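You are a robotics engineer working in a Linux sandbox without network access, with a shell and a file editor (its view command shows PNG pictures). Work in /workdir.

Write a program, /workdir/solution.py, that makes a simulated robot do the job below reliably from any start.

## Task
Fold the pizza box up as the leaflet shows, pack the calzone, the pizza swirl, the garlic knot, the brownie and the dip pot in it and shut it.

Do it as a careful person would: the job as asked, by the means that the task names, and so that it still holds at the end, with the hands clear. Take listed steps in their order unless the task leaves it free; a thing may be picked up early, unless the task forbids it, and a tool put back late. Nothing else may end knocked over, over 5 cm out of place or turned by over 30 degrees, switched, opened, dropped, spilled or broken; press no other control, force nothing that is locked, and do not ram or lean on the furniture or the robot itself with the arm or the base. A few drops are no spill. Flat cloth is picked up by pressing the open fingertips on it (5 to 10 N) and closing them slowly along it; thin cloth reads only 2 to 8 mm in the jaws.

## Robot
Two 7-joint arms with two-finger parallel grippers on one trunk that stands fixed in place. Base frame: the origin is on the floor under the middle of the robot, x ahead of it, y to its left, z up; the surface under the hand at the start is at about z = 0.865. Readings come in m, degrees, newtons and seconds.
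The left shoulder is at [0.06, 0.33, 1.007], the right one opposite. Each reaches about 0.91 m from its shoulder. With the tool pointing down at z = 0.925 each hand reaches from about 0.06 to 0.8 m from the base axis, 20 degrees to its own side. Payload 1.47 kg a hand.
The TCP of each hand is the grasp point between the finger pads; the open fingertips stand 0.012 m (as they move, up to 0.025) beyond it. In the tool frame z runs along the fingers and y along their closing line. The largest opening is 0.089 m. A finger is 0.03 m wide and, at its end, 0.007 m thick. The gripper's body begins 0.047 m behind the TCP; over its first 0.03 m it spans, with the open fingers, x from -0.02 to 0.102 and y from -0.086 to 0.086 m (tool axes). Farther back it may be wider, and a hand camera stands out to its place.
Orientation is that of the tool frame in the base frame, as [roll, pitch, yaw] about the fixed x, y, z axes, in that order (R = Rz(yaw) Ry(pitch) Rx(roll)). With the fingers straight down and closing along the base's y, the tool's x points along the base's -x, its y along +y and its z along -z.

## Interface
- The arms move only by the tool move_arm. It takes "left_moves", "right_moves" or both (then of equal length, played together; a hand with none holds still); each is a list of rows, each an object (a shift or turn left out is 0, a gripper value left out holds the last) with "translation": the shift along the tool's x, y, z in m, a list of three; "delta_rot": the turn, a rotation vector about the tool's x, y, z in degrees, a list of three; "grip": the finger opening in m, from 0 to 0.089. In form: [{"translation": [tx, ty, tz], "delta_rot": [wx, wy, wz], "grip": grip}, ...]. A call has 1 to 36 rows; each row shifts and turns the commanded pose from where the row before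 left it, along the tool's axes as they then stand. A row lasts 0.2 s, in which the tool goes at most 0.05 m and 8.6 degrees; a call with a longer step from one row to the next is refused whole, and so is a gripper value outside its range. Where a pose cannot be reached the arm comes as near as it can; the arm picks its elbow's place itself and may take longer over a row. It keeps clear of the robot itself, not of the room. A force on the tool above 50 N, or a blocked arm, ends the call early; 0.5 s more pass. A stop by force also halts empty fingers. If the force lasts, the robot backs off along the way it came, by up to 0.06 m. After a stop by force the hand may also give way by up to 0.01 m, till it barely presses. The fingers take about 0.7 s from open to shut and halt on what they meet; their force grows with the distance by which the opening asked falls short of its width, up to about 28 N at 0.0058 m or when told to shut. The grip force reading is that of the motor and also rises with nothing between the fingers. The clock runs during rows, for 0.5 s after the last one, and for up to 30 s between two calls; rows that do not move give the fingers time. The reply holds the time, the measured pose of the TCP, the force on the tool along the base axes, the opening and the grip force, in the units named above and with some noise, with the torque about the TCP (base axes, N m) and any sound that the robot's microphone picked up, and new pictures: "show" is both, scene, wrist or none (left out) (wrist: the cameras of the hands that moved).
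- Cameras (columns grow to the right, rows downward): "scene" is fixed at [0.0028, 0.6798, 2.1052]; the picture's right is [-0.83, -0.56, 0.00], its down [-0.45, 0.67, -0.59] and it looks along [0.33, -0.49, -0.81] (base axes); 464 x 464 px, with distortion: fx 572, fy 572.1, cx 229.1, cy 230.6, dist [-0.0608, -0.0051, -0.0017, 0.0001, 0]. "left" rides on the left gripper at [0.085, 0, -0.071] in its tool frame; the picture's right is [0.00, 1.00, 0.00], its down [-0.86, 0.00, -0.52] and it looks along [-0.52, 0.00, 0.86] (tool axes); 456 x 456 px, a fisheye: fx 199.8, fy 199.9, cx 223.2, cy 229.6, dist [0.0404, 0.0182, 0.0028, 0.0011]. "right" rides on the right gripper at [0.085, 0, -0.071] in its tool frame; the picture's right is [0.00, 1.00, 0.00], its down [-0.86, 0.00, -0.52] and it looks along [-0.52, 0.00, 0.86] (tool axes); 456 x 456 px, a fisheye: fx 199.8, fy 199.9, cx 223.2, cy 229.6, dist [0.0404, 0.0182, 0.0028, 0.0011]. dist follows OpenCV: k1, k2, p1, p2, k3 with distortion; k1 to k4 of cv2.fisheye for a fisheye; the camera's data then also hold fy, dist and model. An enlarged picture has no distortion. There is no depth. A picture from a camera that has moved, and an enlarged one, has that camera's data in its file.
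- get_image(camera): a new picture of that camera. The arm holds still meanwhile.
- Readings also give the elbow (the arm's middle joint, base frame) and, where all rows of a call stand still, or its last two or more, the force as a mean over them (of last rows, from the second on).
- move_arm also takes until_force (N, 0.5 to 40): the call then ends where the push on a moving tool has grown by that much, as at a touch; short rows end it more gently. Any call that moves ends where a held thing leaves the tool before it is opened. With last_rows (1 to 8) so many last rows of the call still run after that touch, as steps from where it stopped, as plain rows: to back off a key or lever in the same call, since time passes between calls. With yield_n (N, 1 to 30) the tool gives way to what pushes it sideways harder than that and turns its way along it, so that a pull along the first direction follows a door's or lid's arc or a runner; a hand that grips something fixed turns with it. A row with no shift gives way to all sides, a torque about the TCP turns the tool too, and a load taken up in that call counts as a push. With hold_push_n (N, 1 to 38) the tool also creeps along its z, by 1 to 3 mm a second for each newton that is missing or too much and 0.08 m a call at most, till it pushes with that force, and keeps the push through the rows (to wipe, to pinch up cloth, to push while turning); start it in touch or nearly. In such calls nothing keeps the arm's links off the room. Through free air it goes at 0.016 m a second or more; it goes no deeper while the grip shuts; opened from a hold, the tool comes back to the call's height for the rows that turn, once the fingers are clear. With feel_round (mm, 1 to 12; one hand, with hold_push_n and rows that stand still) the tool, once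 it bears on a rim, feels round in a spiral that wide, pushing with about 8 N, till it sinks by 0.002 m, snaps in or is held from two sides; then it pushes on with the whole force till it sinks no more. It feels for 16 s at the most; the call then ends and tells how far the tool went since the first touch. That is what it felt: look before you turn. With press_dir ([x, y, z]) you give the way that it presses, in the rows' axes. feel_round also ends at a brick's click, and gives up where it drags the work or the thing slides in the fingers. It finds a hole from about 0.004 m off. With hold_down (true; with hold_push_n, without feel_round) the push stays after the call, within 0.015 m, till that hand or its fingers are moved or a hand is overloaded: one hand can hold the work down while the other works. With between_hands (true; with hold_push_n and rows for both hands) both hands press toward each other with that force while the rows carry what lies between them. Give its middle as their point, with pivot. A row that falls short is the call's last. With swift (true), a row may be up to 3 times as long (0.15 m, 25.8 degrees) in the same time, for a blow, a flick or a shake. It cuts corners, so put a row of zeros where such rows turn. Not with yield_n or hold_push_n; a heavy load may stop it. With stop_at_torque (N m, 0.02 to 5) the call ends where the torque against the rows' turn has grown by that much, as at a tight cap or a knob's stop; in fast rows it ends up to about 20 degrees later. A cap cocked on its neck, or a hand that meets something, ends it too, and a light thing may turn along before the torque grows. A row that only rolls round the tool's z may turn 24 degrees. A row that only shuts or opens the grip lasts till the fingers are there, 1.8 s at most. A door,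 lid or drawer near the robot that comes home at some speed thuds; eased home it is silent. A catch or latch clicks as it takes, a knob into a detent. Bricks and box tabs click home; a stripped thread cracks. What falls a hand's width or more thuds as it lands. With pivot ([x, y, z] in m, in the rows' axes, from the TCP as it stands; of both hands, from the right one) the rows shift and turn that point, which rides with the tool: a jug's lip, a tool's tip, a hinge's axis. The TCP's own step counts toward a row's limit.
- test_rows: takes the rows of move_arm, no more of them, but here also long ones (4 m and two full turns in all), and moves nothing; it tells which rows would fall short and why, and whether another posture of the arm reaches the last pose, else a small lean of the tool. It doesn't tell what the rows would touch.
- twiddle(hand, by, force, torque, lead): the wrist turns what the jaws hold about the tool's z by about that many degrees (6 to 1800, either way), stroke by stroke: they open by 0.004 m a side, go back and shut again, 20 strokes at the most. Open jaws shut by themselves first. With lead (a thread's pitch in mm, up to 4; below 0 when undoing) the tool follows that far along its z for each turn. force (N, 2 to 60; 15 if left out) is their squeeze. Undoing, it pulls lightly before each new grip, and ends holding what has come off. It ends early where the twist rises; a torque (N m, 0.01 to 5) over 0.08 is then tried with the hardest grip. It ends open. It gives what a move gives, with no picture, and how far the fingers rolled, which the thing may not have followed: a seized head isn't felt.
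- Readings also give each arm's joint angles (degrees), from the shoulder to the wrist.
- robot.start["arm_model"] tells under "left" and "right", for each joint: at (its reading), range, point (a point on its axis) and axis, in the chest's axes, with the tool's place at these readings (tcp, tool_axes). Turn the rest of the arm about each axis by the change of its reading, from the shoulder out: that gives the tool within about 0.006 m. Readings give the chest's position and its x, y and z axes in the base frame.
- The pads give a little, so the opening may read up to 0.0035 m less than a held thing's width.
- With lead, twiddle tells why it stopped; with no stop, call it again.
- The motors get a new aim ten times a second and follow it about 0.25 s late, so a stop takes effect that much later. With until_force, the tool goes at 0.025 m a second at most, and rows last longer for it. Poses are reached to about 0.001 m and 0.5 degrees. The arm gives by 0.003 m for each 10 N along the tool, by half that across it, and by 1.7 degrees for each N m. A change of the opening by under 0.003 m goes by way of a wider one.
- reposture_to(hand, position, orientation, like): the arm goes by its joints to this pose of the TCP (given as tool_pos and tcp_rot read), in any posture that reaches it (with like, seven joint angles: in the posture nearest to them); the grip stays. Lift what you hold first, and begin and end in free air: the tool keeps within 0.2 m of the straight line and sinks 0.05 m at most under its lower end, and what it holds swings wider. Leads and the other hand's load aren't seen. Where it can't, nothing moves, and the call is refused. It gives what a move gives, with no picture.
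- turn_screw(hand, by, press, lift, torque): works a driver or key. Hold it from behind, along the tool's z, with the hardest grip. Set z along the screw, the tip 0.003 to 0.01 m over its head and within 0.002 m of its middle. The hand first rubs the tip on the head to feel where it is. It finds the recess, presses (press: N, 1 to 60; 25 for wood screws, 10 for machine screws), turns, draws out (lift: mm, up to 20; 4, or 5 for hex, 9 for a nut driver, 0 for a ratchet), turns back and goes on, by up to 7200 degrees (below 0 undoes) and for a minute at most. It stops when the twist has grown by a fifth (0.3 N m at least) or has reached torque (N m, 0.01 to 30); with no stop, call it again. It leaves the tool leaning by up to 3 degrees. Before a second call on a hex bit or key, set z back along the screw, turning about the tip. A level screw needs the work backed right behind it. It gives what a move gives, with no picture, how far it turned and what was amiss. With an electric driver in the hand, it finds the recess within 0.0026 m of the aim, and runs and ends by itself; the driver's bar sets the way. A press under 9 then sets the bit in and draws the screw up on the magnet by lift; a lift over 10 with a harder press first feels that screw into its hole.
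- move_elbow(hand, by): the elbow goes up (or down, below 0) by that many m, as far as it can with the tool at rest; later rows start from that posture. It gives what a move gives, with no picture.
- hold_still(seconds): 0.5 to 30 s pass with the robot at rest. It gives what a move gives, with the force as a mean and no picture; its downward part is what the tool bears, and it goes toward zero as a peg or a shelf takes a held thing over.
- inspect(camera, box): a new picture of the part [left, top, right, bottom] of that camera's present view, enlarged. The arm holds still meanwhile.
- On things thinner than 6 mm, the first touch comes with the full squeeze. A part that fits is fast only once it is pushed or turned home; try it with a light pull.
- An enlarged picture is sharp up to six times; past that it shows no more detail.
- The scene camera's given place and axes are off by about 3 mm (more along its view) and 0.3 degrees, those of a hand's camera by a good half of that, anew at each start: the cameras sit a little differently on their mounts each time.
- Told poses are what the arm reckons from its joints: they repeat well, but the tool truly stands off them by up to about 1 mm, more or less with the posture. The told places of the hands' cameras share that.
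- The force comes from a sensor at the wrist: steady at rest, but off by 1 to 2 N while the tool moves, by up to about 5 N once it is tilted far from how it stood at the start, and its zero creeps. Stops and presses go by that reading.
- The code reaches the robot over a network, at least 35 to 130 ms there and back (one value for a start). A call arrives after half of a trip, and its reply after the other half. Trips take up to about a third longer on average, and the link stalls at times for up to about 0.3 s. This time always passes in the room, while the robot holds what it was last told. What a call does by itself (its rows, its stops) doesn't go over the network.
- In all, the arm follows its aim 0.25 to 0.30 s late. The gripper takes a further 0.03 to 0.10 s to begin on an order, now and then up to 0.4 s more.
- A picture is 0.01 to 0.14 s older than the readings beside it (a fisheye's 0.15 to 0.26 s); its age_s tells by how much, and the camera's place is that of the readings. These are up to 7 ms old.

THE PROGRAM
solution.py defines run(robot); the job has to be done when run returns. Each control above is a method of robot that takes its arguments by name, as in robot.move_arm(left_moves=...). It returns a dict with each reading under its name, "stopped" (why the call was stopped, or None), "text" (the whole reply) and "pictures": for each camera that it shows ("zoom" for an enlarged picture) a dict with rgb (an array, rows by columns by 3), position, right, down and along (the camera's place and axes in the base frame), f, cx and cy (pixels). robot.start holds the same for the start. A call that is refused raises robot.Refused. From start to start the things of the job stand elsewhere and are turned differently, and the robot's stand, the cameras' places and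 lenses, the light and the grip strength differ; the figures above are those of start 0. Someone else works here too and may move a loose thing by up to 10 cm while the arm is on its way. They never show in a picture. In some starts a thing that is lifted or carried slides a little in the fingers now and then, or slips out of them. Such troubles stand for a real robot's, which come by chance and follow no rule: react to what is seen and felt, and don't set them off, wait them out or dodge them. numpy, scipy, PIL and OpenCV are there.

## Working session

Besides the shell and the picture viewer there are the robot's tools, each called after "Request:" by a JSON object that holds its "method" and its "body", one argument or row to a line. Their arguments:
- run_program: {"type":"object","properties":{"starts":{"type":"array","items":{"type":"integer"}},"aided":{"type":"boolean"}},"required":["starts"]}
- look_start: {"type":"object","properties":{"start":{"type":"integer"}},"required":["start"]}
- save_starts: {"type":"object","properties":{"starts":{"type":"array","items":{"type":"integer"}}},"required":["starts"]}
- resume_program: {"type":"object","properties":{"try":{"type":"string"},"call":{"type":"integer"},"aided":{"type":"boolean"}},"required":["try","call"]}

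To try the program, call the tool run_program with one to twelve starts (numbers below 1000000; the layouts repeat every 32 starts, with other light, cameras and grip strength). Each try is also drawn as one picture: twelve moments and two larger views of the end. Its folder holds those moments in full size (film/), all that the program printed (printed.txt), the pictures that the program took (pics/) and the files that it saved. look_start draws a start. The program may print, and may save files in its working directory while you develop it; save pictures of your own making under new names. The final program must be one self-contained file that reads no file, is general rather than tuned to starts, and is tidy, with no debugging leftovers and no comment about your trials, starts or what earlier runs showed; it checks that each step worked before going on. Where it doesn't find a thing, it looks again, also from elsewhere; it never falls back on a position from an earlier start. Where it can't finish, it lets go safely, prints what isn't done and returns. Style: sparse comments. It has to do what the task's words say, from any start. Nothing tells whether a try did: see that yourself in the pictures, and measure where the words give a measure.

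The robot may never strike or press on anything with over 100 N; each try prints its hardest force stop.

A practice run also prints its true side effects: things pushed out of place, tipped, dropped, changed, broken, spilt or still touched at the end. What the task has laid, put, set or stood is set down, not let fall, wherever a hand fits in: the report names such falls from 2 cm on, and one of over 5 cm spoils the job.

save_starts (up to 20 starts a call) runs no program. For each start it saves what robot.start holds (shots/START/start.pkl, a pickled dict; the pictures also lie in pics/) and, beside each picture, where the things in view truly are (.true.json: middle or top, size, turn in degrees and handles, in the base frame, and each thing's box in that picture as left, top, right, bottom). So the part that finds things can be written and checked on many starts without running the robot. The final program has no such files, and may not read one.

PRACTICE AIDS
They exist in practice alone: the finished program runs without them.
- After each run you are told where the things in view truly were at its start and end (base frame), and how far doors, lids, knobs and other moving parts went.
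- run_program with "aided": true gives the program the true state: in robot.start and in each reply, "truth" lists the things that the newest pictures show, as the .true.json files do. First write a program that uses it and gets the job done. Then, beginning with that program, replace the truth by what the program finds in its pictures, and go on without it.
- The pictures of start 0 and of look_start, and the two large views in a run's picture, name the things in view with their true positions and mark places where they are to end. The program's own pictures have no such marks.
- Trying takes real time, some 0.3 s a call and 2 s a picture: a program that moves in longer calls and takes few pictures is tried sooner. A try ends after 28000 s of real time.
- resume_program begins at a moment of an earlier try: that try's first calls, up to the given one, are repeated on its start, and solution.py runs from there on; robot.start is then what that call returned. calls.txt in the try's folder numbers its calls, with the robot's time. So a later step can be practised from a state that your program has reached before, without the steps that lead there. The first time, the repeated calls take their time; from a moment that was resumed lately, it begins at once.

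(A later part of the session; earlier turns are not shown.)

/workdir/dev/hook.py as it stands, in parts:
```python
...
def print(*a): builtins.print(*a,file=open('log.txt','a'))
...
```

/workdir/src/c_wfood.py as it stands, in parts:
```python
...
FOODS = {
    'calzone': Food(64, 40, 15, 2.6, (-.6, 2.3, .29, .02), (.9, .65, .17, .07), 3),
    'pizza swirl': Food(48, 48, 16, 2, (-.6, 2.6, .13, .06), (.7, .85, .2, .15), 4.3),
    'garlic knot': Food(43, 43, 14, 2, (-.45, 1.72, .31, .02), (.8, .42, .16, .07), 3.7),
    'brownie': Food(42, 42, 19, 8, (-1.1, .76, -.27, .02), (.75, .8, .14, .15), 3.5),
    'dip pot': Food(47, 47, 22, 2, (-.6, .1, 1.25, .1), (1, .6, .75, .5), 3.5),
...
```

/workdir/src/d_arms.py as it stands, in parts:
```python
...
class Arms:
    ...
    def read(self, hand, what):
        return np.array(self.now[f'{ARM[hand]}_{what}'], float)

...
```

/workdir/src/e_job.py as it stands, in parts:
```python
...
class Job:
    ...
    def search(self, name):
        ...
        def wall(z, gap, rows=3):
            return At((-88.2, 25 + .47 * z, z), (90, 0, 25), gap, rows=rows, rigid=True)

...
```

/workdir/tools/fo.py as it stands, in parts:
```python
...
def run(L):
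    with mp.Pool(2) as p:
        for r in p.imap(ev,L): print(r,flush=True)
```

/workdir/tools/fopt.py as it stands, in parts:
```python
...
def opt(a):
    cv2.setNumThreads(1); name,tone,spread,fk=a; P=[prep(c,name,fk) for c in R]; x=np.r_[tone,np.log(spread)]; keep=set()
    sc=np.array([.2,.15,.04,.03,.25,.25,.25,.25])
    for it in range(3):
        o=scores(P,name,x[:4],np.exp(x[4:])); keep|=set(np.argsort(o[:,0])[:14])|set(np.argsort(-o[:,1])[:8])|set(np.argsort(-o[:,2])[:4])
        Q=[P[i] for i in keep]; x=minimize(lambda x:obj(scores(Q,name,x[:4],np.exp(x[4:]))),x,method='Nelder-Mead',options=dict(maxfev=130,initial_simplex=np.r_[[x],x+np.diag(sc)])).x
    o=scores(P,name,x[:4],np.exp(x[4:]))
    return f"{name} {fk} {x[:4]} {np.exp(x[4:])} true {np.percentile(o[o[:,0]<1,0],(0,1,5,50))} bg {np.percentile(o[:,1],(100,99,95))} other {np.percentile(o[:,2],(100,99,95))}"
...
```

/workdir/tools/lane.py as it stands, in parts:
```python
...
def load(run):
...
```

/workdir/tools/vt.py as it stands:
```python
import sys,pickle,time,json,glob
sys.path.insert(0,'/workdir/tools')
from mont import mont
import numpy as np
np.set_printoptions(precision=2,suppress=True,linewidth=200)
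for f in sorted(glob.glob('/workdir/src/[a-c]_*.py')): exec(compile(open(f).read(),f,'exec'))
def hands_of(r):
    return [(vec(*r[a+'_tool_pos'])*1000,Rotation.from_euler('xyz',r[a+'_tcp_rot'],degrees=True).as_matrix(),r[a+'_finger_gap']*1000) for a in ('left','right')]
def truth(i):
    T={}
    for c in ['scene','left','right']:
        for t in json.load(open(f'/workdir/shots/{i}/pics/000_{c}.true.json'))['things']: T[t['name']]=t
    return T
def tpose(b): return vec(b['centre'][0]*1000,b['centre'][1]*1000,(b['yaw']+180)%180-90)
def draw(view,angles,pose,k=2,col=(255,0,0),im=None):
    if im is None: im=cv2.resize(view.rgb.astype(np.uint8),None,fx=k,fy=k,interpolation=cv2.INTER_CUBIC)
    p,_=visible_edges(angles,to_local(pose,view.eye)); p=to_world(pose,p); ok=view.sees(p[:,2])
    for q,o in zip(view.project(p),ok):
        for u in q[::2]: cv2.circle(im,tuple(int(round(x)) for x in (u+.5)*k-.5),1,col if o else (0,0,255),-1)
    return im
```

```bash
cd /workdir && sed -n '/== 11/,$p' runs/055_start46/log.txt | cut -c1-260 | head -24; python3 - <<'E'
import pickle,numpy as np
np.set_printoptions(precision=0,suppress=True,linewidth=200)
J=pickle.load(open('/workdir/runs/055_start46/joints.pkl','rb'))
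for j in J[-40:]: print(round(j['time_s']),np.array(j['right_joint angles']),np.array(j['right_tcp_rot']),np.array(j['right_elbow'])*1000)
import pickle
s=pickle.load(open('/workdir/shots/0/start.pkl','rb')); print(s['arm_model']['right']['range'] if 'range' in s['arm_model']['right'] else s['arm_model']['right'])
E
```

```text
== 11 raise the lid and turn its flap in
#115 t325 L(10,36,11)a(268,0,22)F(0,-1,0)g0 R(207,-75,62)a(-182,14,8)F(0,0,0)g30 wt84 box(2,-1,0)
#116 t326 L(10,37,8)a(268,0,23)F(1,-3,16)g0 wt84 box(2,-1,0)
#117 t329 R(207,-80,24)a(-182,14,8)F(0,-1,0)g3 wt84 Rw98 box(2,-1,0)
#118 t334 R(75,-81,116)a(-189,-73,13)F(4,-2,-1)g3 bw87 lid2 box(0,-1,-1) wall49
#119 t335 L(13,32,20)a(268,1,22)F(-1,-1,-1)g0 wt84 bw80 lid8 box(-2,5,-3)t1 d140(54) wall52
#120 t338 L(100,130,252)a(270,3,85)F(-1,-3,-2)g50 bw79 lid9 box(-2,5,-3)t1 wall53
#121 t342 L(99,51,252)a(270,3,85)F(-1,-5,-2)g3 bw79 lid9 box(-7,0,0)t1 wall51
#122 t346 L(72,52,226)a(184,1,86)F(3,-6,-1)g4 bw79 lid9 fl87 box(-2,6,-3)t1 wall50
#123 t353 L(72,52,226)a(183,1,86)F(3,-6,-1)g4 R(72,-78,118)a(-189,-74,13)F(-4,3,-1)g3 bw79 lid9 fl87 box(-2,6,-3)t1 wall50
#124 t357 L(75,129,241)a(218,3,85)F(-1,-3,-2)g30 bw80 lid9 fl50 box(-4,2,-2)t1 wall51
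#125 t361 R(130,-73,131)a(-185,-28,9)F(0,0,0)g30 bw28 fl49 box(1,-2,1)
#126 t363 L(50,119,218)a(241,1,47)F(0,-2,-1)g0 R(94,-87,198)a(-213,-19,5)F(0,0,0)g0 bw28 fl49 box(1,-2,1) !! right hand out of reach, approached as far as the arm can: row 7 (row 7: joint 6, 7 at its end (1 is at the shoulder); short by 0.006 m and 6.0 degrees
a pose was out of reach
#127 t364 L(50,119,218)a(241,1,47)F(0,-2,-1)g0 bw28 fl49 box(1,-2,1)
#128 t365 R(94,-87,198)a(-213,-19,5)F(0,0,0)g0 bw28 fl49 box(1,-2,1)
#129 t366 L(46,118,215)a(245,1,41)F(-1,-1,-1)g0 R(93,-88,200)a(-213,-19,5)F(0,0,0)g0 bw28 fl49 box(1,-2,1) wall109 !! right hand out of reach, approached as far as the arm can: row 2 (row 2: joint 6, 7 at its end (1 is at the shoulder); short by 0.007 m and 7.
a pose was out of reach
#130 t367 L(45,118,215)a(245,1,41)F(-1,-2,-1)g0 bw28 fl49 box(1,-2,1) wall109
#131 t368 R(93,-89,200)a(-213,-19,5)F(0,0,0)g0 bw28 fl49 box(1,-2,1) wall109
#132 t369 L(41,117,212)a(249,1,35)F(0,-1,-1)g0 R(92,-88,200)a(-213,-19,5)F(0,0,0)g0 bw28 fl49 box(1,-2,1) wall107 !! right hand out of reach, approached as far as the arm can: row 2 (row 2: joint 6, 7 at its end (1 is at the shoulder); short by 0.007 m and 7.0
a pose was out of reach
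240 [ -5.  -0.  11. 129.  28.  52.  79.] [-180.   22.  -91.] [ 111. -325. 1300.]
242 [ -8. -16.  10. 118.   7.  78.  90.] [180.   4. -90.] [  32. -317. 1303.]
247 [ -7.  19.   9. 104.  -4.  52.  94.] [-174.    0.  -90.] [ 205. -340. 1267.]
249 [ -7.  19.   9. 104.  -4.  52.  94.] [-174.    0.  -90.] [ 205. -340. 1267.]
250 [ -7.  20.   9. 105.  -4.  50.  94.] [-174.    0.  -90.] [ 210. -340. 1264.]
251 [ -7.  20.   9. 105.  -4.  49.  94.] [-174.    0.  -90.] [ 211. -340. 1263.]
258 [ -4.  19.   9. 103.  -5.  52.  98.] [-174.   -1.  -91.] [ 203. -333. 1268.]
263 [ -0.  21.  10. 103.  -6.  51. 103.] [-174.    0.  -90.] [ 212. -321. 1262.]
272 [ -0.  21.  10. 103.  -6.  51. 103.] [-174.    0.  -90.] [ 212. -321. 1263.]
277 [ -4.  16.   9. 100.  -3.  58.  96.] [-174.    0.  -90.] [ 192. -332. 1274.]
278 [ -4.  16.   9. 100.  -3.  58.  96.] [-174.    0.  -90.] [ 191. -332. 1274.]
281 [ -5.   1.   8. 102.   4.  77.  93.] [180.   4. -91.] [ 117. -328. 1299.]
284 [ -7.  24.  12. 100.  20.  56.  83.] [180.  22. -90.] [ 227. -339. 1253.]
286 [ -7.  23.  12. 102.  21.  54.  82.] [-178.   22.  -90.] [ 223. -338. 1256.]
287 [ -7.  23.  12. 102.  21.  53.  82.] [-178.   22.  -90.] [ 222. -338. 1256.]
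289 [ -7.  23.  12. 102.  21.  53.  82.] [-178.   22.  -90.] [ 222. -338. 1256.]
295 [ -7.  23.  12. 102.  21.  53.  82.] [-178.   22.  -90.] [ 221. -338. 1257.]
301 [ -7.  23.  12. 102.  21.  53.  82.] [-178.   22.  -90.] [ 222. -338. 1257.]
310 [ -7.  23.  12. 102.  21.  53.  82.] [-178.   22.  -90.] [ 222. -338. 1257.]
316 [ -7.  23.  12. 102.  21.  53.  82.] [-178.   22.  -90.] [ 222. -338. 1257.]
317 [-7. 24. 12. 98. 20. 58. 84.] [-180.   22.  -90.] [ 228. -339. 1252.]
320 [ -6.   1.   9. 101.   4.  77.  92.] [180.   4. -90.] [ 119. -328. 1299.]
325 [  1.  42.  16.  59. -15.  96.  17.] [172.  14.  -3.] [ 293. -312. 1191.]
326 [  1.  42.  16.  59. -15.  96.  17.] [172.  14.  -3.] [ 293. -312. 1191.]
329 [ -2.  42.  18.  65. -16.  90.  19.] [172.  14.  -3.] [ 295. -320. 1190.]
334 [-64. -81.  71. 169. -38. -43.  98.] [177. -74.  -7.] [ -23.  -51. 1072.]
335 [-63. -80.  70. 169. -39. -43.  98.] [176. -74.  -6.] [ -26.  -53. 1073.]
338 [-63. -80.  70. 169. -39. -42.  98.] [176. -74.  -6.] [ -26.  -53. 1074.]
342 [-63. -80.  70. 169. -39. -43.  98.] [175. -74.  -5.] [ -25.  -53. 1073.]
346 [-63. -82.  71. 169. -37. -43.  98.] [176. -75.  -6.] [ -27.  -52. 1068.]
353 [-63. -81.  71. 169. -38. -44.  98.] [176. -75.  -6.] [ -27.  -52. 1068.]
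357 [-63. -80.  70. 169. -39. -43.  98.] [176. -74.  -6.] [ -25.  -53. 1074.]
361 [-106.  -52.   78.   98. -123.  -65.  154.] [173. -29.  -3.] [ 170. -127. 1195.]
363 [-120.  -60.   66.   86. -113.  -95.  176.] [-174.  -19.  -34.] [ 222. -144. 1173.]
364 [-120.  -60.   66.   86. -113.  -95.  175.] [-174.  -19.  -34.] [ 222. -144. 1173.]
365 [-120.  -60.   66.   86. -113.  -95.  175.] [-174.  -19.  -34.] [ 222. -144. 1173.]
366 [-120.  -60.   66.   86. -113.  -95.  175.] [-174.  -19.  -34.] [ 222. -144. 1174.]
367 [-120.  -60.   66.   86. -113.  -95.  175.] [-174.  -19.  -34.] [ 222. -144. 1174.]
368 [-120.  -60.   66.   86. -113.  -95.  175.] [-174.  -19.  -34.] [ 222. -144. 1174.]
369 [-120.  -60.   66.   87. -113.  -95.  176.] [-173.  -18.  -34.] [ 222. -144. 1174.]
[[-175.0, 175.0], [-116.0, 118.0], [-175.0, 175.0], [-3.0, 181.0], [-175.0, 175.0], [-95.0, 178.0], [-175.0, 175.0]]
```

```bash
cd /workdir && cat > tools/lidj.py <<'E'
import pickle,numpy as np,glob,re,sys
np.set_printoptions(precision=0,suppress=True,linewidth=250,formatter={'float':lambda x:f'{x:4.0f}'})
for d in sorted(glob.glob('/workdir/runs/0[45][0-9]_start*')):
    try: L=open(d+'/log.txt').read(); J=pickle.load(open(d+'/joints.pkl','rb'))
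    except Exception: continue
    if '== 11' not in L or int(d.split('/')[-1][:3])<int(sys.argv[1]): continue
    seg=L.split('== 11')[1].split('\n==')[0]; ts=[int(x) for x in re.findall(r'^#\d+ t(\d+)',seg,re.M)]
    S=[j for j in J if ts[0]-.6<=j['time_s']<=ts[-1]+.6]
    if len(S)<12: continue
    fr=re.findall(r"STATE \d+ \{'frame': (\[.*?\])",L.split('== 11')[0])[-1]
    print(d.split('/')[-1].replace('_start','/').ljust(7),np.array(eval(fr))[:2],*[np.array(S[i]['right_joint angles']) for i in (2,3,10)],np.array(S[3]['right_elbow'])*1000,re.findall(r'wall(\d+)',seg)[:1])
E
python3 tools/lidj.py 45
```

```text
045/0   [ 440 -147] [   3   42   13   64  -11   89   17] [ -10  -29   32  157 -131   27  156] [  -1  -11   16  130  -18   36   32] [ -38 -285 1284] []
045/12  [ 493 -245] [  -2   42    9   66  -14   78    9] [   4  -15    2  157 -161   47  168] [  -5   -7    7  132  -28   19   29] [  33 -329 1303] []
045/20  [ 435 -176] [   3   41   11   66  -11   89   14] [  -6  -30   23  159 -136   26  156] [   2  -12   11  131  -19   37   29] [ -44 -299 1284] []
045/28  [ 436 -216] [  -5   41   17   68  -16   88   14] [  21  -31  -12  162 -140   34  144] [  26  -14  -17  132  -27   37   31] [ -36 -379 1284] []
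045/30  [ 535 -176] [   4   47   10   58  -17   74   15] [  18   -2    0  149 -149   62  164] [  10    2   -1  124  -54   18   59] [ 102 -316 1301] []
045/5   [ 466  -98] [  10   49   13   53  -14   90   21] [  15  -13   18  152 -123   48  148] [  12   -4   10  124  -34   36   49] [  37 -319 1304] []
045/7   [ 435 -146] [   5   45   15   61  -16   92   20] [  -8  -29   33  157 -122   30  150] [  -0  -10   18  128  -24   41   38] [ -37 -288 1285] []
049/0   [ 438 -149] [   3   42   12   65   -9   88   16] [  -9  -30   30  157 -134   26  158] [   1  -12   14  131  -17   35   30] [ -40 -287 1284] []
049/22  [ 435 -175] [   3   42   12   65  -13   90   15] [  -7  -31   25  158 -134   26  156] [   0  -12   13  131  -20   37   30] [ -44 -294 1283] []
049/23  [ 494 -220] [   1   43    8   64  -12   79   10] [  10  -15    1  156 -156   48  165] [   2   -6    3  131  -30   20   32] [  36 -333 1304] []
049/27  [ 437 -209] [   1   40    9   68  -12   88   12] [  22  -31  -10  163 -135   36  142] [  28  -14  -17  132  -30   39   35] [ -35 -378 1285] []
049/31  [ 481 -100] [   9   48   10   54  -10   85   18] [  20  -11   10  152 -132   51  153] [  14   -3    5  125  -33   29   46] [  53 -323 1304] []
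049/33  [ 438 -143] [   5   43   12   63  -12   90   18] [  -6  -28   31  157 -123   30  150] [   2  -10   16  129  -22   38   37] [ -35 -293 1287] []
049/34  [ 435 -176] [   0   42   14   66  -12   89   15] [  29  -30  -12  162 -135   37  142] [  35  -13  -21  131  -28   38   35] [ -22 -389 1287] []
049/36  [ 437 -174] [   2   42   12   65  -12   89   16] [ -11  -31   30  158 -132   26  156] [  -2  -12   15  131  -20   37   31] [ -45 -283 1282] []
049/38  [ 438 -172] [  -1   43   19   64  -17   90   18] [  21  -27   -1  160 -129   38  143] [  27  -12  -11  130  -29   39   38] [ -22 -362 1291] []
049/9   [ 481 -101] [   8   48   13   54  -12   85   19] [  17  -11   14  152 -133   50  154] [  11   -3    8  125  -34   29   47] [  49 -320 1304] []
055/24  [ 436 -145] [   5   43   12   63  -12   90   18] [  -8  -29   31  157 -124   27  150] [   0  -10   17  128  -21   39   36] [ -40 -289 1284] []
055/42  [ 435 -175] [   5   42    8   65  -11   89   14] [  -2  -30   21  159 -133   28  152] [   3  -12   11  131  -20   38   31] [ -42 -307 1286] []
055/43  [ 438 -183] [   3   41    9   67  -10   88   14] [  -8  -30   24  158 -139   26  158] [   1  -13   11  132  -18   35   28] [ -42 -295 1285] []
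055/45  [ 438 -171] [   3   42   10   65  -10   89   15] [  -8  -30   26  158 -134   27  157] [   0  -12   13  131  -19   37   30] [ -40 -293 1285] []
055/46  [ 437 -170] [  -2   42   18   65  -16   90   19] [ -64  -81   71  169  -38  -43   98] [-106  -52   78   98 -123  -65  154] [ -23  -51 1072] ['49']
055/47  [ 439 -170] [   5   42    9   65  -11   89   15] [  -3  -28   23  158 -129   30  151] [   3  -11   12  130  -23   38   34] [ -36 -303 1287] []
055/48  [ 437 -178] [   6   42    6   65  -10   89   14] [  -3  -29   21  159 -130   29  151] [   4  -12    9  131  -23   38   34] [ -39 -307 1287] []
055/49  [ 446 -151] [   4   44   14   61  -14   90   18] [  -5  -26   28  157 -129   32  153] [  -0  -10   17  129  -23   36   36] [ -24 -298 1291] []
055/50  [ 435 -174] [   2   42   14   64  -15   90   16] [  22  -28   -3  161 -130   37  142] [  28  -12  -13  130  -28   39   37] [ -26 -368 1289] []
055/51  [ 443 -149] [   6   44   12   61  -14   90   18] [  -2  -25   25  157 -128   33  151] [   2  -10   15  128  -24   37   37] [ -22 -305 1292] []
```

```bash
cd /workdir && cat tools/dry.py; ls runs/055_start46/film
```

```text
"kinematic dry run: reach and clearances"
import sys,glob,pickle,numpy as np
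for f in sorted(glob.glob('/workdir/src/[a-y]_*.py')): exec(compile(open(f).read().replace('- idle) > 5','- idle) > -1').replace('if z < 3:','if z < 30:'),f,'exec'))
np.set_printoptions(precision=0,suppress=True,linewidth=200)
def skeleton(h,tcp,R):
    S=shoulder(h); z=R[:,2]; F=tcp-247*z; f=unit(F-S)
    for _ in range(4):
        W=F-76*unit(f-(f@z)*z); d=min(np.linalg.norm(W-S),648); a=unit(W-S); up=unit(Z-(Z@a)*a)
        ca=np.clip((297.7**2+d*d-351.2**2)/(2*297.7*d),-1,1); al=np.degrees(np.arccos(ca))
        E=S+297.7*(cos(al)*a+sin(al)*up); P2=S+293*(cos(al+10.2)*a+sin(al+10.2)*up)
        w=W-E; be=np.degrees(np.arctan2(w@up,w@a))-12.7; f=cos(be)*a+sin(be)*up
    pts=np.array([S,P2,E,W-300*f,W,F,tcp-70*z])
    return np.concatenate([np.linspace(p,q,12) for p,q in zip(pts,pts[1:])]),np.linalg.norm(W-S),np.degrees(np.arccos(np.clip(f@z,-1,1))),min(E[1]-71*abs(np.cross(a,up)[1])-40,(W-300*f)[1]-58,W[1]-75)
def shell(gap):
    o=[]
    for lo,hi in hand_boxes(gap):
        lo=np.maximum(lo,(-999,-999,-150)); o.append(np.stack(np.meshgrid(*[np.linspace(a,b,4) for a,b in zip(lo,hi)]),-1).reshape(-1,3))
    return np.concatenate(o)
class Fake:
    Refused=ValueError
    def __init__(s,start):
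        s.start=start; s.t=0; s.rec=[]; s.n=0
        s.p={h:[vec(*start[ARM[h]+'_tool_pos'])*1000,Rotation.from_euler('xyz',start[ARM[h]+'_tcp_rot'],degrees=True).as_matrix(),88.] for h in ARM}
    def reply(s,stopped=None):
        r=dict(stopped=stopped,text='heard: click' if stopped else '',time_s=s.t)
        for h,(p,R,g) in s.p.items():
            r.update({ARM[h]+'_tool_pos':p/1000,ARM[h]+'_tcp_rot':Rotation.from_matrix(R).as_euler('xyz',degrees=True),ARM[h]+'_finger_gap':max(g,3)/1000,ARM[h]+'_force':[0,0,0 if s.n%2 else 1.2],ARM[h]+'_finger_force':3.})
        return r
    def hold_still(s,seconds): s.t+=seconds; return s.reply()
    def move_arm(s,until_force=None,**k):
        M={h:k[ARM[h]+'_moves'] for h in ARM if ARM[h]+'_moves' in k}; s.n+=1; s.t+=.65
        for i in range(len(list(M.values())[0])):
            for h,m in M.items():
                p,R,g=s.p[h]; t=vec(*m[i].get('translation',(0,0,0)))*1000; w=vec(*m[i].get('delta_rot',(0,0,0)))
                assert np.linalg.norm(t)<=50 and (np.linalg.norm(w)<=8.6 or (np.linalg.norm(w[:2])<1e-6 and abs(w[2])<=24)),(t,w)
                s.p[h]=[p+R@t,R@Rotation.from_rotvec(np.radians(w)).as_matrix(),m[i].get('grip',g/1000)*1000]
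            s.t+=.2; s.rec.append((s.n,{h:list(v) for h,v in s.p.items()}))
        return s.reply(None)
def judge(rec,job):
    best={}
    def low(k,v,info):
        if k not in best or v<best[k][0]: best[k]=(v,info)
    for n,P in rec[::2]:
        K={h:skeleton(h,*P[h][:2]) for h in ARM}; where=lambda h:to_local(job.arms.frame,P[h][0])
        info=(n,where(LEFT),where(RIGHT))
        d=np.linalg.norm(K[1][0][:,None]-K[-1][0],axis=2); low('arm',d.min(),(*info,divmod(d.argmin(),72)[0]//12,d.argmin()%72//12))
        H={h:shell(P[h][2])@P[h][1].T+P[h][0] for h in ARM}
        for h in ARM:
            q=(H[h]-P[-h][0])@P[-h][1]; B=hand_boxes(P[-h][2])
            low('hand',np.linalg.norm(np.maximum(np.maximum(B[:,None,0]-q,q-B[:,None,1]),0),axis=2).min(),info)
            low('handarm',np.linalg.norm(H[h][:,None]-K[-h][0][:60],axis=2).min()-48,info)
            low('near',K[h][1],info); low('far',-K[h][1],(h,*info)); low('j6',K[h][2],(h,*info))
            low('lean',-np.degrees(np.arccos(min(1,-P[h][1][2,2]))),(h,*info))
            low('leaflet',job.front_edge+595-(H[h][:,0]-.32*(H[h][:,2]-TABLE)).max(),info)
            low('low',H[h][:192,2].min()-TABLE,info)
            y=attitude_of(P[h][1],h)[0]; low('yaw',min(y+30,320-y) if h==LEFT else min(10-y,y+330),(h,*info))
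        low('wall',min(K[-1][3],H[-1][:,1].min())-job.right_edge+170,info)
    return best
LIM=dict(arm=118,hand=8,handarm=15,near=215,far=-636,j6=8,leaflet=10,wall=22,low=25,yaw=8)
def dry(i,only=None,verbose=False):
    tp,f,r,l=pickle.load(open('/workdir/dev/layouts.pkl','rb'))[i]
    fake=Fake(pickle.load(open(f'/workdir/shots/{i}/start.pkl','rb'))); job=Job(fake)
    job.arms.frame=tp.copy(); job.front_edge,job.right_edge=f,r; job.things=pickle.load(open('/workdir/dev/things.pkl','rb'))[i]; job.arms.unwind=lambda h:None; job.arms.elbow_room=max(115,-185-r)
    def look(*h,x=20,height=165,**k): job.stand_back(x,height)
    job.look=look; job.likeliest=lambda *o:o[0]
    import json; T={}
    for c in ('scene','left'): T.update({t['name']:t for t in json.load(open(f'/workdir/shots/{i}/pics/000_{c}.true.json'))['things']})
    class V: pass
    def spy(hand,middle,support=12,span=150):
        F={n:Sighting(vec(*T[n]['centre'][:2],0)*1000+Z*(TABLE+12+FOODS[n].height),T[n]['yaw']%180,1) for n in FOODS}
        job.food.update(F); v=V(); tcp,R=job.arms.tool(hand); v.eye=tcp+R@vec(85,0,-71); job.used=hand; return v,F
    job.spy=spy; job.glance=lambda h:None
    out=[]
    for k,(name,step) in enumerate([('survey',job.look)]+job.steps()):
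        fake.rec=[]; t=fake.t; step()
        if only and k-1 not in only or not fake.rec: continue
        b=judge(fake.rec,job); bad={q:v for q,v in b.items() if q in LIM and v[0]<LIM[q]}
        if verbose: print(i,k-1,name,f't{fake.t-t:.0f}',' '.join(f'{q}{v[0]:.0f}' for q,v in b.items()))
        if verbose:
            for q,v in bad.items(): print('      ',q,round(v[0]),*v[1])
        out+=[f'{k-1}:{q}{v[0]:.0f}' for q,v in bad.items() if not(q=='low' and name.startswith('pack'))]+([ARM[job.used][0].upper()+f'{-b["lean"][0]:.0f}'] if name.startswith('pack') else [])
    print(i,job.arms.frame,f't{fake.t:.0f} n{fake.n}',*out)
if __name__=='__main__':
    only=eval(sys.argv[2]) if len(sys.argv)>2 else None
    L=eval(sys.argv[1])
    if len(L)<3:
        for i in L: dry(i,only,True)
    else:
        import multiprocessing as mp
        with mp.Pool() as p: p.starmap(dry,[(i,only) for i in L])
00_0s.png
01_34s.png
02_62s.png
03_83s.png
04_113s.png
05_136s.png
06_153s.png
07_183s.png
08_221s.png
09_263s.png
10_316s.png
11_369s.png
```

```bash
cd /workdir && cat /tmp/bash_jobs.1000/e78db4cf19d1/stdout; for d in runs/04[59]_start* runs/055_start*; do [ -f $d/log.txt ] && python3 - $d <<'E'
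import sys,re
L=open(sys.argv[1]+'/log.txt').read(); o=[]
for k in ('0 raise','2 raise','8 crease','9 crease'):
    if '== '+k in L:
        seg=L.split('== '+k)[1].split('\n==')[0].split('\n'); i=[j for j,l in enumerate(seg) if 'touch' in l]
        if i:
            l=seg[i[0]+1]; m=re.search(r'[LR]\((.*?)\)a.*?F\((.*?)\)g\d+ (.*?)box\((.*?)\)',l); a=re.search(r'(?:%s)(\d+)'%{'0':'Rs','2':'Ls','8':'Rw','9':'Lw'}[k[0]],l)
            o.append(f"{m[1].split(',',1)[1]} F{m[2]} {a[1] if a else '-'} b{m[4]}".ljust(34) if m else '?')
print(sys.argv[1][5:].replace('_start','/').ljust(7),*o)
E
done
```

```text
pizza swirl {} [-0.5   2.82  0.07  0.09] [0.75 1.12 0.49 0.12] true [0.39 0.42 0.45 0.63] bg [0.21 0.17 0.13] other [0.33 0.32 0.3 ]
pizza swirl {'g': 3.5, 'w': 2} [-0.51  2.86  0.07  0.09] [0.72 1.26 0.49 0.12] true [0.39 0.41 0.46 0.64] bg [0.22 0.17 0.14] other [0.33 0.32 0.3 ]
pizza swirl {'g': 3, 'w': 2.01} [-0.51  2.9   0.18  0.09] [0.73 1.38 0.36 0.11] true [0.41 0.42 0.47 0.65] bg [0.23 0.19 0.14] other [0.35 0.33 0.32]
pizza swirl {'g': 3.5, 'w': 1} [-0.51  2.89  0.07  0.09] [0.74 1.22 0.49 0.13] true [0.4  0.43 0.47 0.64] bg [0.22 0.18 0.14] other [0.33 0.32 0.31]
045/0   -128,39 F-6,-14,11 54 b2,1,0       128,40 F-3,14,12 56 b3,0,-1        -126,25 F-3,-16,5 38 b0,2,0        124,27 F-3,16,7 42 b3,2,-1        
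045/12  -130,39 F-3,-11,6 54 b0,0,-1       126,39 F-2,13,10 56 b3,-4,-2       -124,29 F-5,-14,7 44 b1,3,0        121,28 F-3,17,8 43 b3,3,-3        
045/20  -125,40 F-7,-16,15 55 b2,3,0       127,41 F-3,14,12 56 b3,0,-1        -123,26 F-2,-15,4 40 b0,3,0        123,29 F-3,18,8 43 b4,4,-2        
045/23  -129,38 F-6,-14,10 51 b1,2,0       127,40 F-3,14,12 56 b3,-2,-1      
045/28  -121,33 F0,0,0 9 b-2,1,0           127,39 F-2,14,10 54 b2,-2,-1       -125,27 F-3,-15,6 40 b0,1,0        121,30 F-3,16,8 47 b2,1,-1        
045/30  -129,37 F-6,-13,8 49 b-1,4,0       129,39 F-3,14,9 50 b2,-2,-1        -127,28 F-4,-16,7 42 b-2,2,-1      123,28 F-3,17,6 41 b1,3,-2        
045/5   -128,40 F-7,-15,12 56 b2,1,0       129,38 F-4,16,12 52 b3,-2,-1       -125,29 F-4,-16,8 44 b1,-1,1       125,24 F-3,18,5 38 b2,1,-2        
045/7   -128,42 F-5,-12,10 57 b0,0,0       127,40 F-2,15,13 57 b2,-2,-1       -126,27 F-3,-16,6 40 b-1,1,0       123,27 F-4,18,8 43 b2,1,-2        
049/0   -128,39 F-6,-15,12 54 b1,1,0       128,40 F-3,15,13 56 b3,0,-1        -125,25 F-2,-15,4 39 b0,2,0        123,28 F-2,16,7 44 b2,3,-1        
049/22  -128,40 F-6,-15,13 55 b2,1,0       128,38 F-3,15,11 52 b3,-2,-1       -125,27 F-3,-17,7 42 b1,1,0        124,27 F-2,17,7 41 b2,1,-1        
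049/23  -129,38 F-4,-13,9 52 b1,2,1        127,40 F-2,14,11 55 b3,-2,-2       -124,28 F-4,-15,7 43 b-1,3,0       122,27 F-2,16,7 41 b1,0,-2        
049/27  -129,40 F-3,-11,8 56 b1,1,0        128,40 F-2,14,11 55 b3,-1,-1       -125,28 F-3,-15,6 42 b0,2,0        121,29 F-4,15,7 45 b2,2,-2        
049/31  -130,38 F-7,-14,10 52 b3,2,1       128,40 F-2,15,12 53 b4,-1,-1       -124,26 F-4,-15,4 39 b3,0,1        125,26 F-3,17,7 40 b3,1,-1        
049/33  -130,39 F-6,-15,12 54 b1,-1,0      128,39 F-3,15,12 53 b2,-3,-1       -126,26 F-3,-16,6 41 b-1,0,0       125,25 F-1,17,5 37 b2,1,-1        
049/34  -129,40 F-5,-13,9 54 b0,1,0        128,40 F-3,14,10 53 b2,-2,-1       -125,27 F-3,-17,7 41 b-1,3,0       124,28 F-1,17,6 42 b1,4,-1        
049/35  -129,40 F-6,-14,12 56 b2,-1,0      158,13 F-1,0,0 - b2,-1,0          
049/36  -127,39 F-5,-16,13 53 b1,2,0       127,40 F-3,14,13 56 b2,-2,-2       -125,28 F-5,-16,7 42 b0,2,0        122,29 F-3,17,8 44 b3,2,-1        
049/38  -130,40 F-4,-13,9 53 b-1,0,0       127,40 F-2,14,12 56 b1,-3,-1       -125,29 F-3,-15,7 43 b-1,1,0       122,28 F-2,16,8 45 b2,2,-1        
049/40 
049/9   -131,37 F-6,-14,9 51 b1,1,1        128,41 F-4,16,15 56 b2,-1,0        -125,25 F-3,-16,5 39 b1,2,1        124,29 F-3,16,8 44 b2,3,-2        
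055/24  -130,38 F-3,-12,8 52 b1,1,0        128,40 F-3,15,13 55 b3,-2,-1       -125,26 F-4,-15,6 40 b0,2,0        124,26 F-2,17,6 39 b2,2,-1        
055/35  -129,40 F-6,-13,11 56 b1,-1,0      128,39 F-3,14,10 52 b3,-4,-2       -125,28 F-4,-16,8 44 b0,0,0        124,26 F-1,16,5 37 b2,1,-1        
055/40 
055/42  -127,39 F-7,-16,14 55 b2,2,0       128,39 F-4,15,12 53 b3,-2,-1       -124,28 F-4,-16,8 44 b0,1,0        124,26 F-3,17,7 41 b3,1,-1        
055/43  -129,40 F-5,-12,9 55 b0,0,0        128,40 F-3,14,11 54 b2,-3,-1       -124,29 F-4,-15,7 45 b0,0,0        124,28 F-3,16,7 41 b3,1,-1        
055/45  -129,40 F-4,-12,9 54 b2,0,0        127,40 F-2,15,12 55 b3,-2,-1       -125,26 F-2,-15,5 40 b0,2,0        123,28 F-2,16,7 42 b3,2,-1        
055/46  -130,40 F-2,-11,7 54 b1,0,0        129,38 F-3,15,11 52 b4,-3,-1       -126,28 F-3,-16,6 41 b1,0,1        123,27 F-4,16,6 42 b3,0,-2        
055/47  -126,40 F-7,-16,16 55 b2,2,0       126,40 F-2,13,12 57 b2,-3,-2       -125,28 F-3,-16,6 42 b0,2,0        124,27 F-4,17,8 42 b2,2,-2        
055/48  -127,39 F-7,-17,14 53 b1,4,0       128,40 F-2,14,10 54 b1,-2,-1       -125,28 F-4,-16,7 42 b0,1,1        123,27 F-2,16,6 41 b2,2,-2        
055/49  -128,39 F-4,-13,11 55 b2,1,0       127,40 F-3,15,13 55 b3,-2,0        -125,25 F-3,-15,5 39 b1,1,0        123,27 F-3,17,7 41 b3,0,-1        
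055/50  -127,40 F-6,-14,13 56 b1,2,0       128,39 F-3,14,11 52 b3,-3,-1       -124,28 F-4,-16,7 43 b1,1,0        123,27 F-4,17,7 41 b2,0,-1        
055/51  -127,40 F-5,-15,13 55 b3,2,0       128,40 F-4,15,13 55 b3,-2,-1       -125,27 F-3,-15,6 41 b1,1,0        124,27 F-2,17,8 42 b3,3,-1        
```

```bash
cd /workdir && cat > /tmp/s.py <<'E'
exec(open('/workdir/tools/fo.py').read())
n='pizza swirl'
run([(n,(-.55,2.8,.07,.09),(.8,1.15,.48,.13),{}),(n,(-.55,2.8,.07,.085),(.8,1.2,.48,.135),{}),(n,(-.55,2.75,.07,.09),(.8,1.1,.45,.14),{})]+[(n,f.tone,f.spread,{}) for n,f in FOODS.items() if n!='pizza swirl'])
E
time python3 /tmp/s.py
```

```text
piz (-0.55, 2.8, 0.07, 0.09) (0.8, 1.15, 0.48, 0.13) {}
   true 0.41 0.42 0.42 5%0.47 med0.68 S47| false 0.25 0.25 0.23 5%0.16 S72 S30| other 0.37 0.36 0.36 5%0.34
piz (-0.55, 2.8, 0.07, 0.085) (0.8, 1.2, 0.48, 0.135) {}
   true 0.43 0.44 0.45 5%0.49 med0.69 S47| false 0.30 0.29 0.27 5%0.18 S72 S30| other 0.40 0.40 0.39 5%0.37
piz (-0.55, 2.75, 0.07, 0.09) (0.8, 1.1, 0.45, 0.14) {}
   true 0.41 0.43 0.43 5%0.49 med0.69 S47| false 0.28 0.28 0.25 5%0.17 S72 S30| other 0.38 0.37 0.37 5%0.35
cal (-0.6, 2.3, 0.29, 0.02) (0.9, 0.65, 0.17, 0.07) {}
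   true 0.46 0.48 0.48 5%0.56 med0.72 045/0.300| false 0.39 0.36 0.36 5%0.27 S54 S57| other 0.62 0.61 0.60 5%0.53
gar (-0.45, 1.72, 0.31, 0.02) (0.8, 0.42, 0.16, 0.07) {}
   true 0.43 0.43 0.43 5%0.62 med0.72 049/38.247| false 0.30 0.29 0.26 5%0.20 045/20.236 S28| other 0.30 0.29 0.23 5%0.18
bro (-1.1, 0.76, -0.27, 0.02) (0.75, 0.8, 0.14, 0.15) {}
   true 0.53 0.53 0.55 5%0.63 med0.74 055/49.180| false 0.44 0.43 0.43 5%0.32 049/38.132 049/27.156| other 0.24 0.23 0.21 5%0.11
dip (-0.6, 0.1, 1.25, 0.1) (1, 0.6, 0.75, 0.5) {}
   true 0.59 0.61 0.62 5%0.75 med0.81 049/27.217| false 0.05 0.05 0.04 5%0.02 049/36.133 045/20.141| other 0.01 0.01 0.01 5%0.01
real	1m8.546s
user	2m5.906s
sys	0m1.141s
```

```bash
cd /workdir && cat > /tmp/s2.py <<'E'
__name__='x'
exec(open('/workdir/tools/fopt.py').read())
n='garlic knot'; print(opt((n,FOODS[n].tone,FOODS[n].spread,{})),flush=True)
E
(python3 /tmp/s2.py > /tmp/knot.txt 2>&1 &) ; cat rs; cat st; sed -n 1,20p runs/055_start35/calls.txt | cut -c1-150
```

```text
#!/bin/bash
# ./rs run_start call first last [tries] [extra angles dict]: build a dev solution that goes on from that STATE line
S=$(grep "^STATE $2 " /workdir/runs/$1/log.txt | tail -1 | cut -d' ' -f3-)
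/workdir/mk "S=$S; S['angles'].update(${6:-dict()}); devrun(robot,$3,$4,S,${5:-3})"
#!/bin/bash
# ./st run_start step [lines] [width] : log from a step on
grep -v ^STATE /workdir/runs/$1/log.txt | awk "/^== $2 /{p=1} p" | cut -c1-${4:-190} | head -${3:-40}
1 0.1 s get_image
2 0.2 s get_image
3 14.5 s move_arm
4 15.9 s move_arm
5 17.3 s reposture_to
6 17.4 s get_image
7 17.5 s get_image
8 21.9 s move_arm
9 23.3 s move_arm
10 24.6 s move_arm
11 26.4 s move_arm
12 32.6 s move_arm
13 37.5 s move_arm
14 46.1 s hold_still
15 51.3 s move_arm
16 52.4 s move_arm
17 55.4 s move_arm
18 55.5 s get_image
19 55.6 s get_image
20 60.9 s move_arm
```

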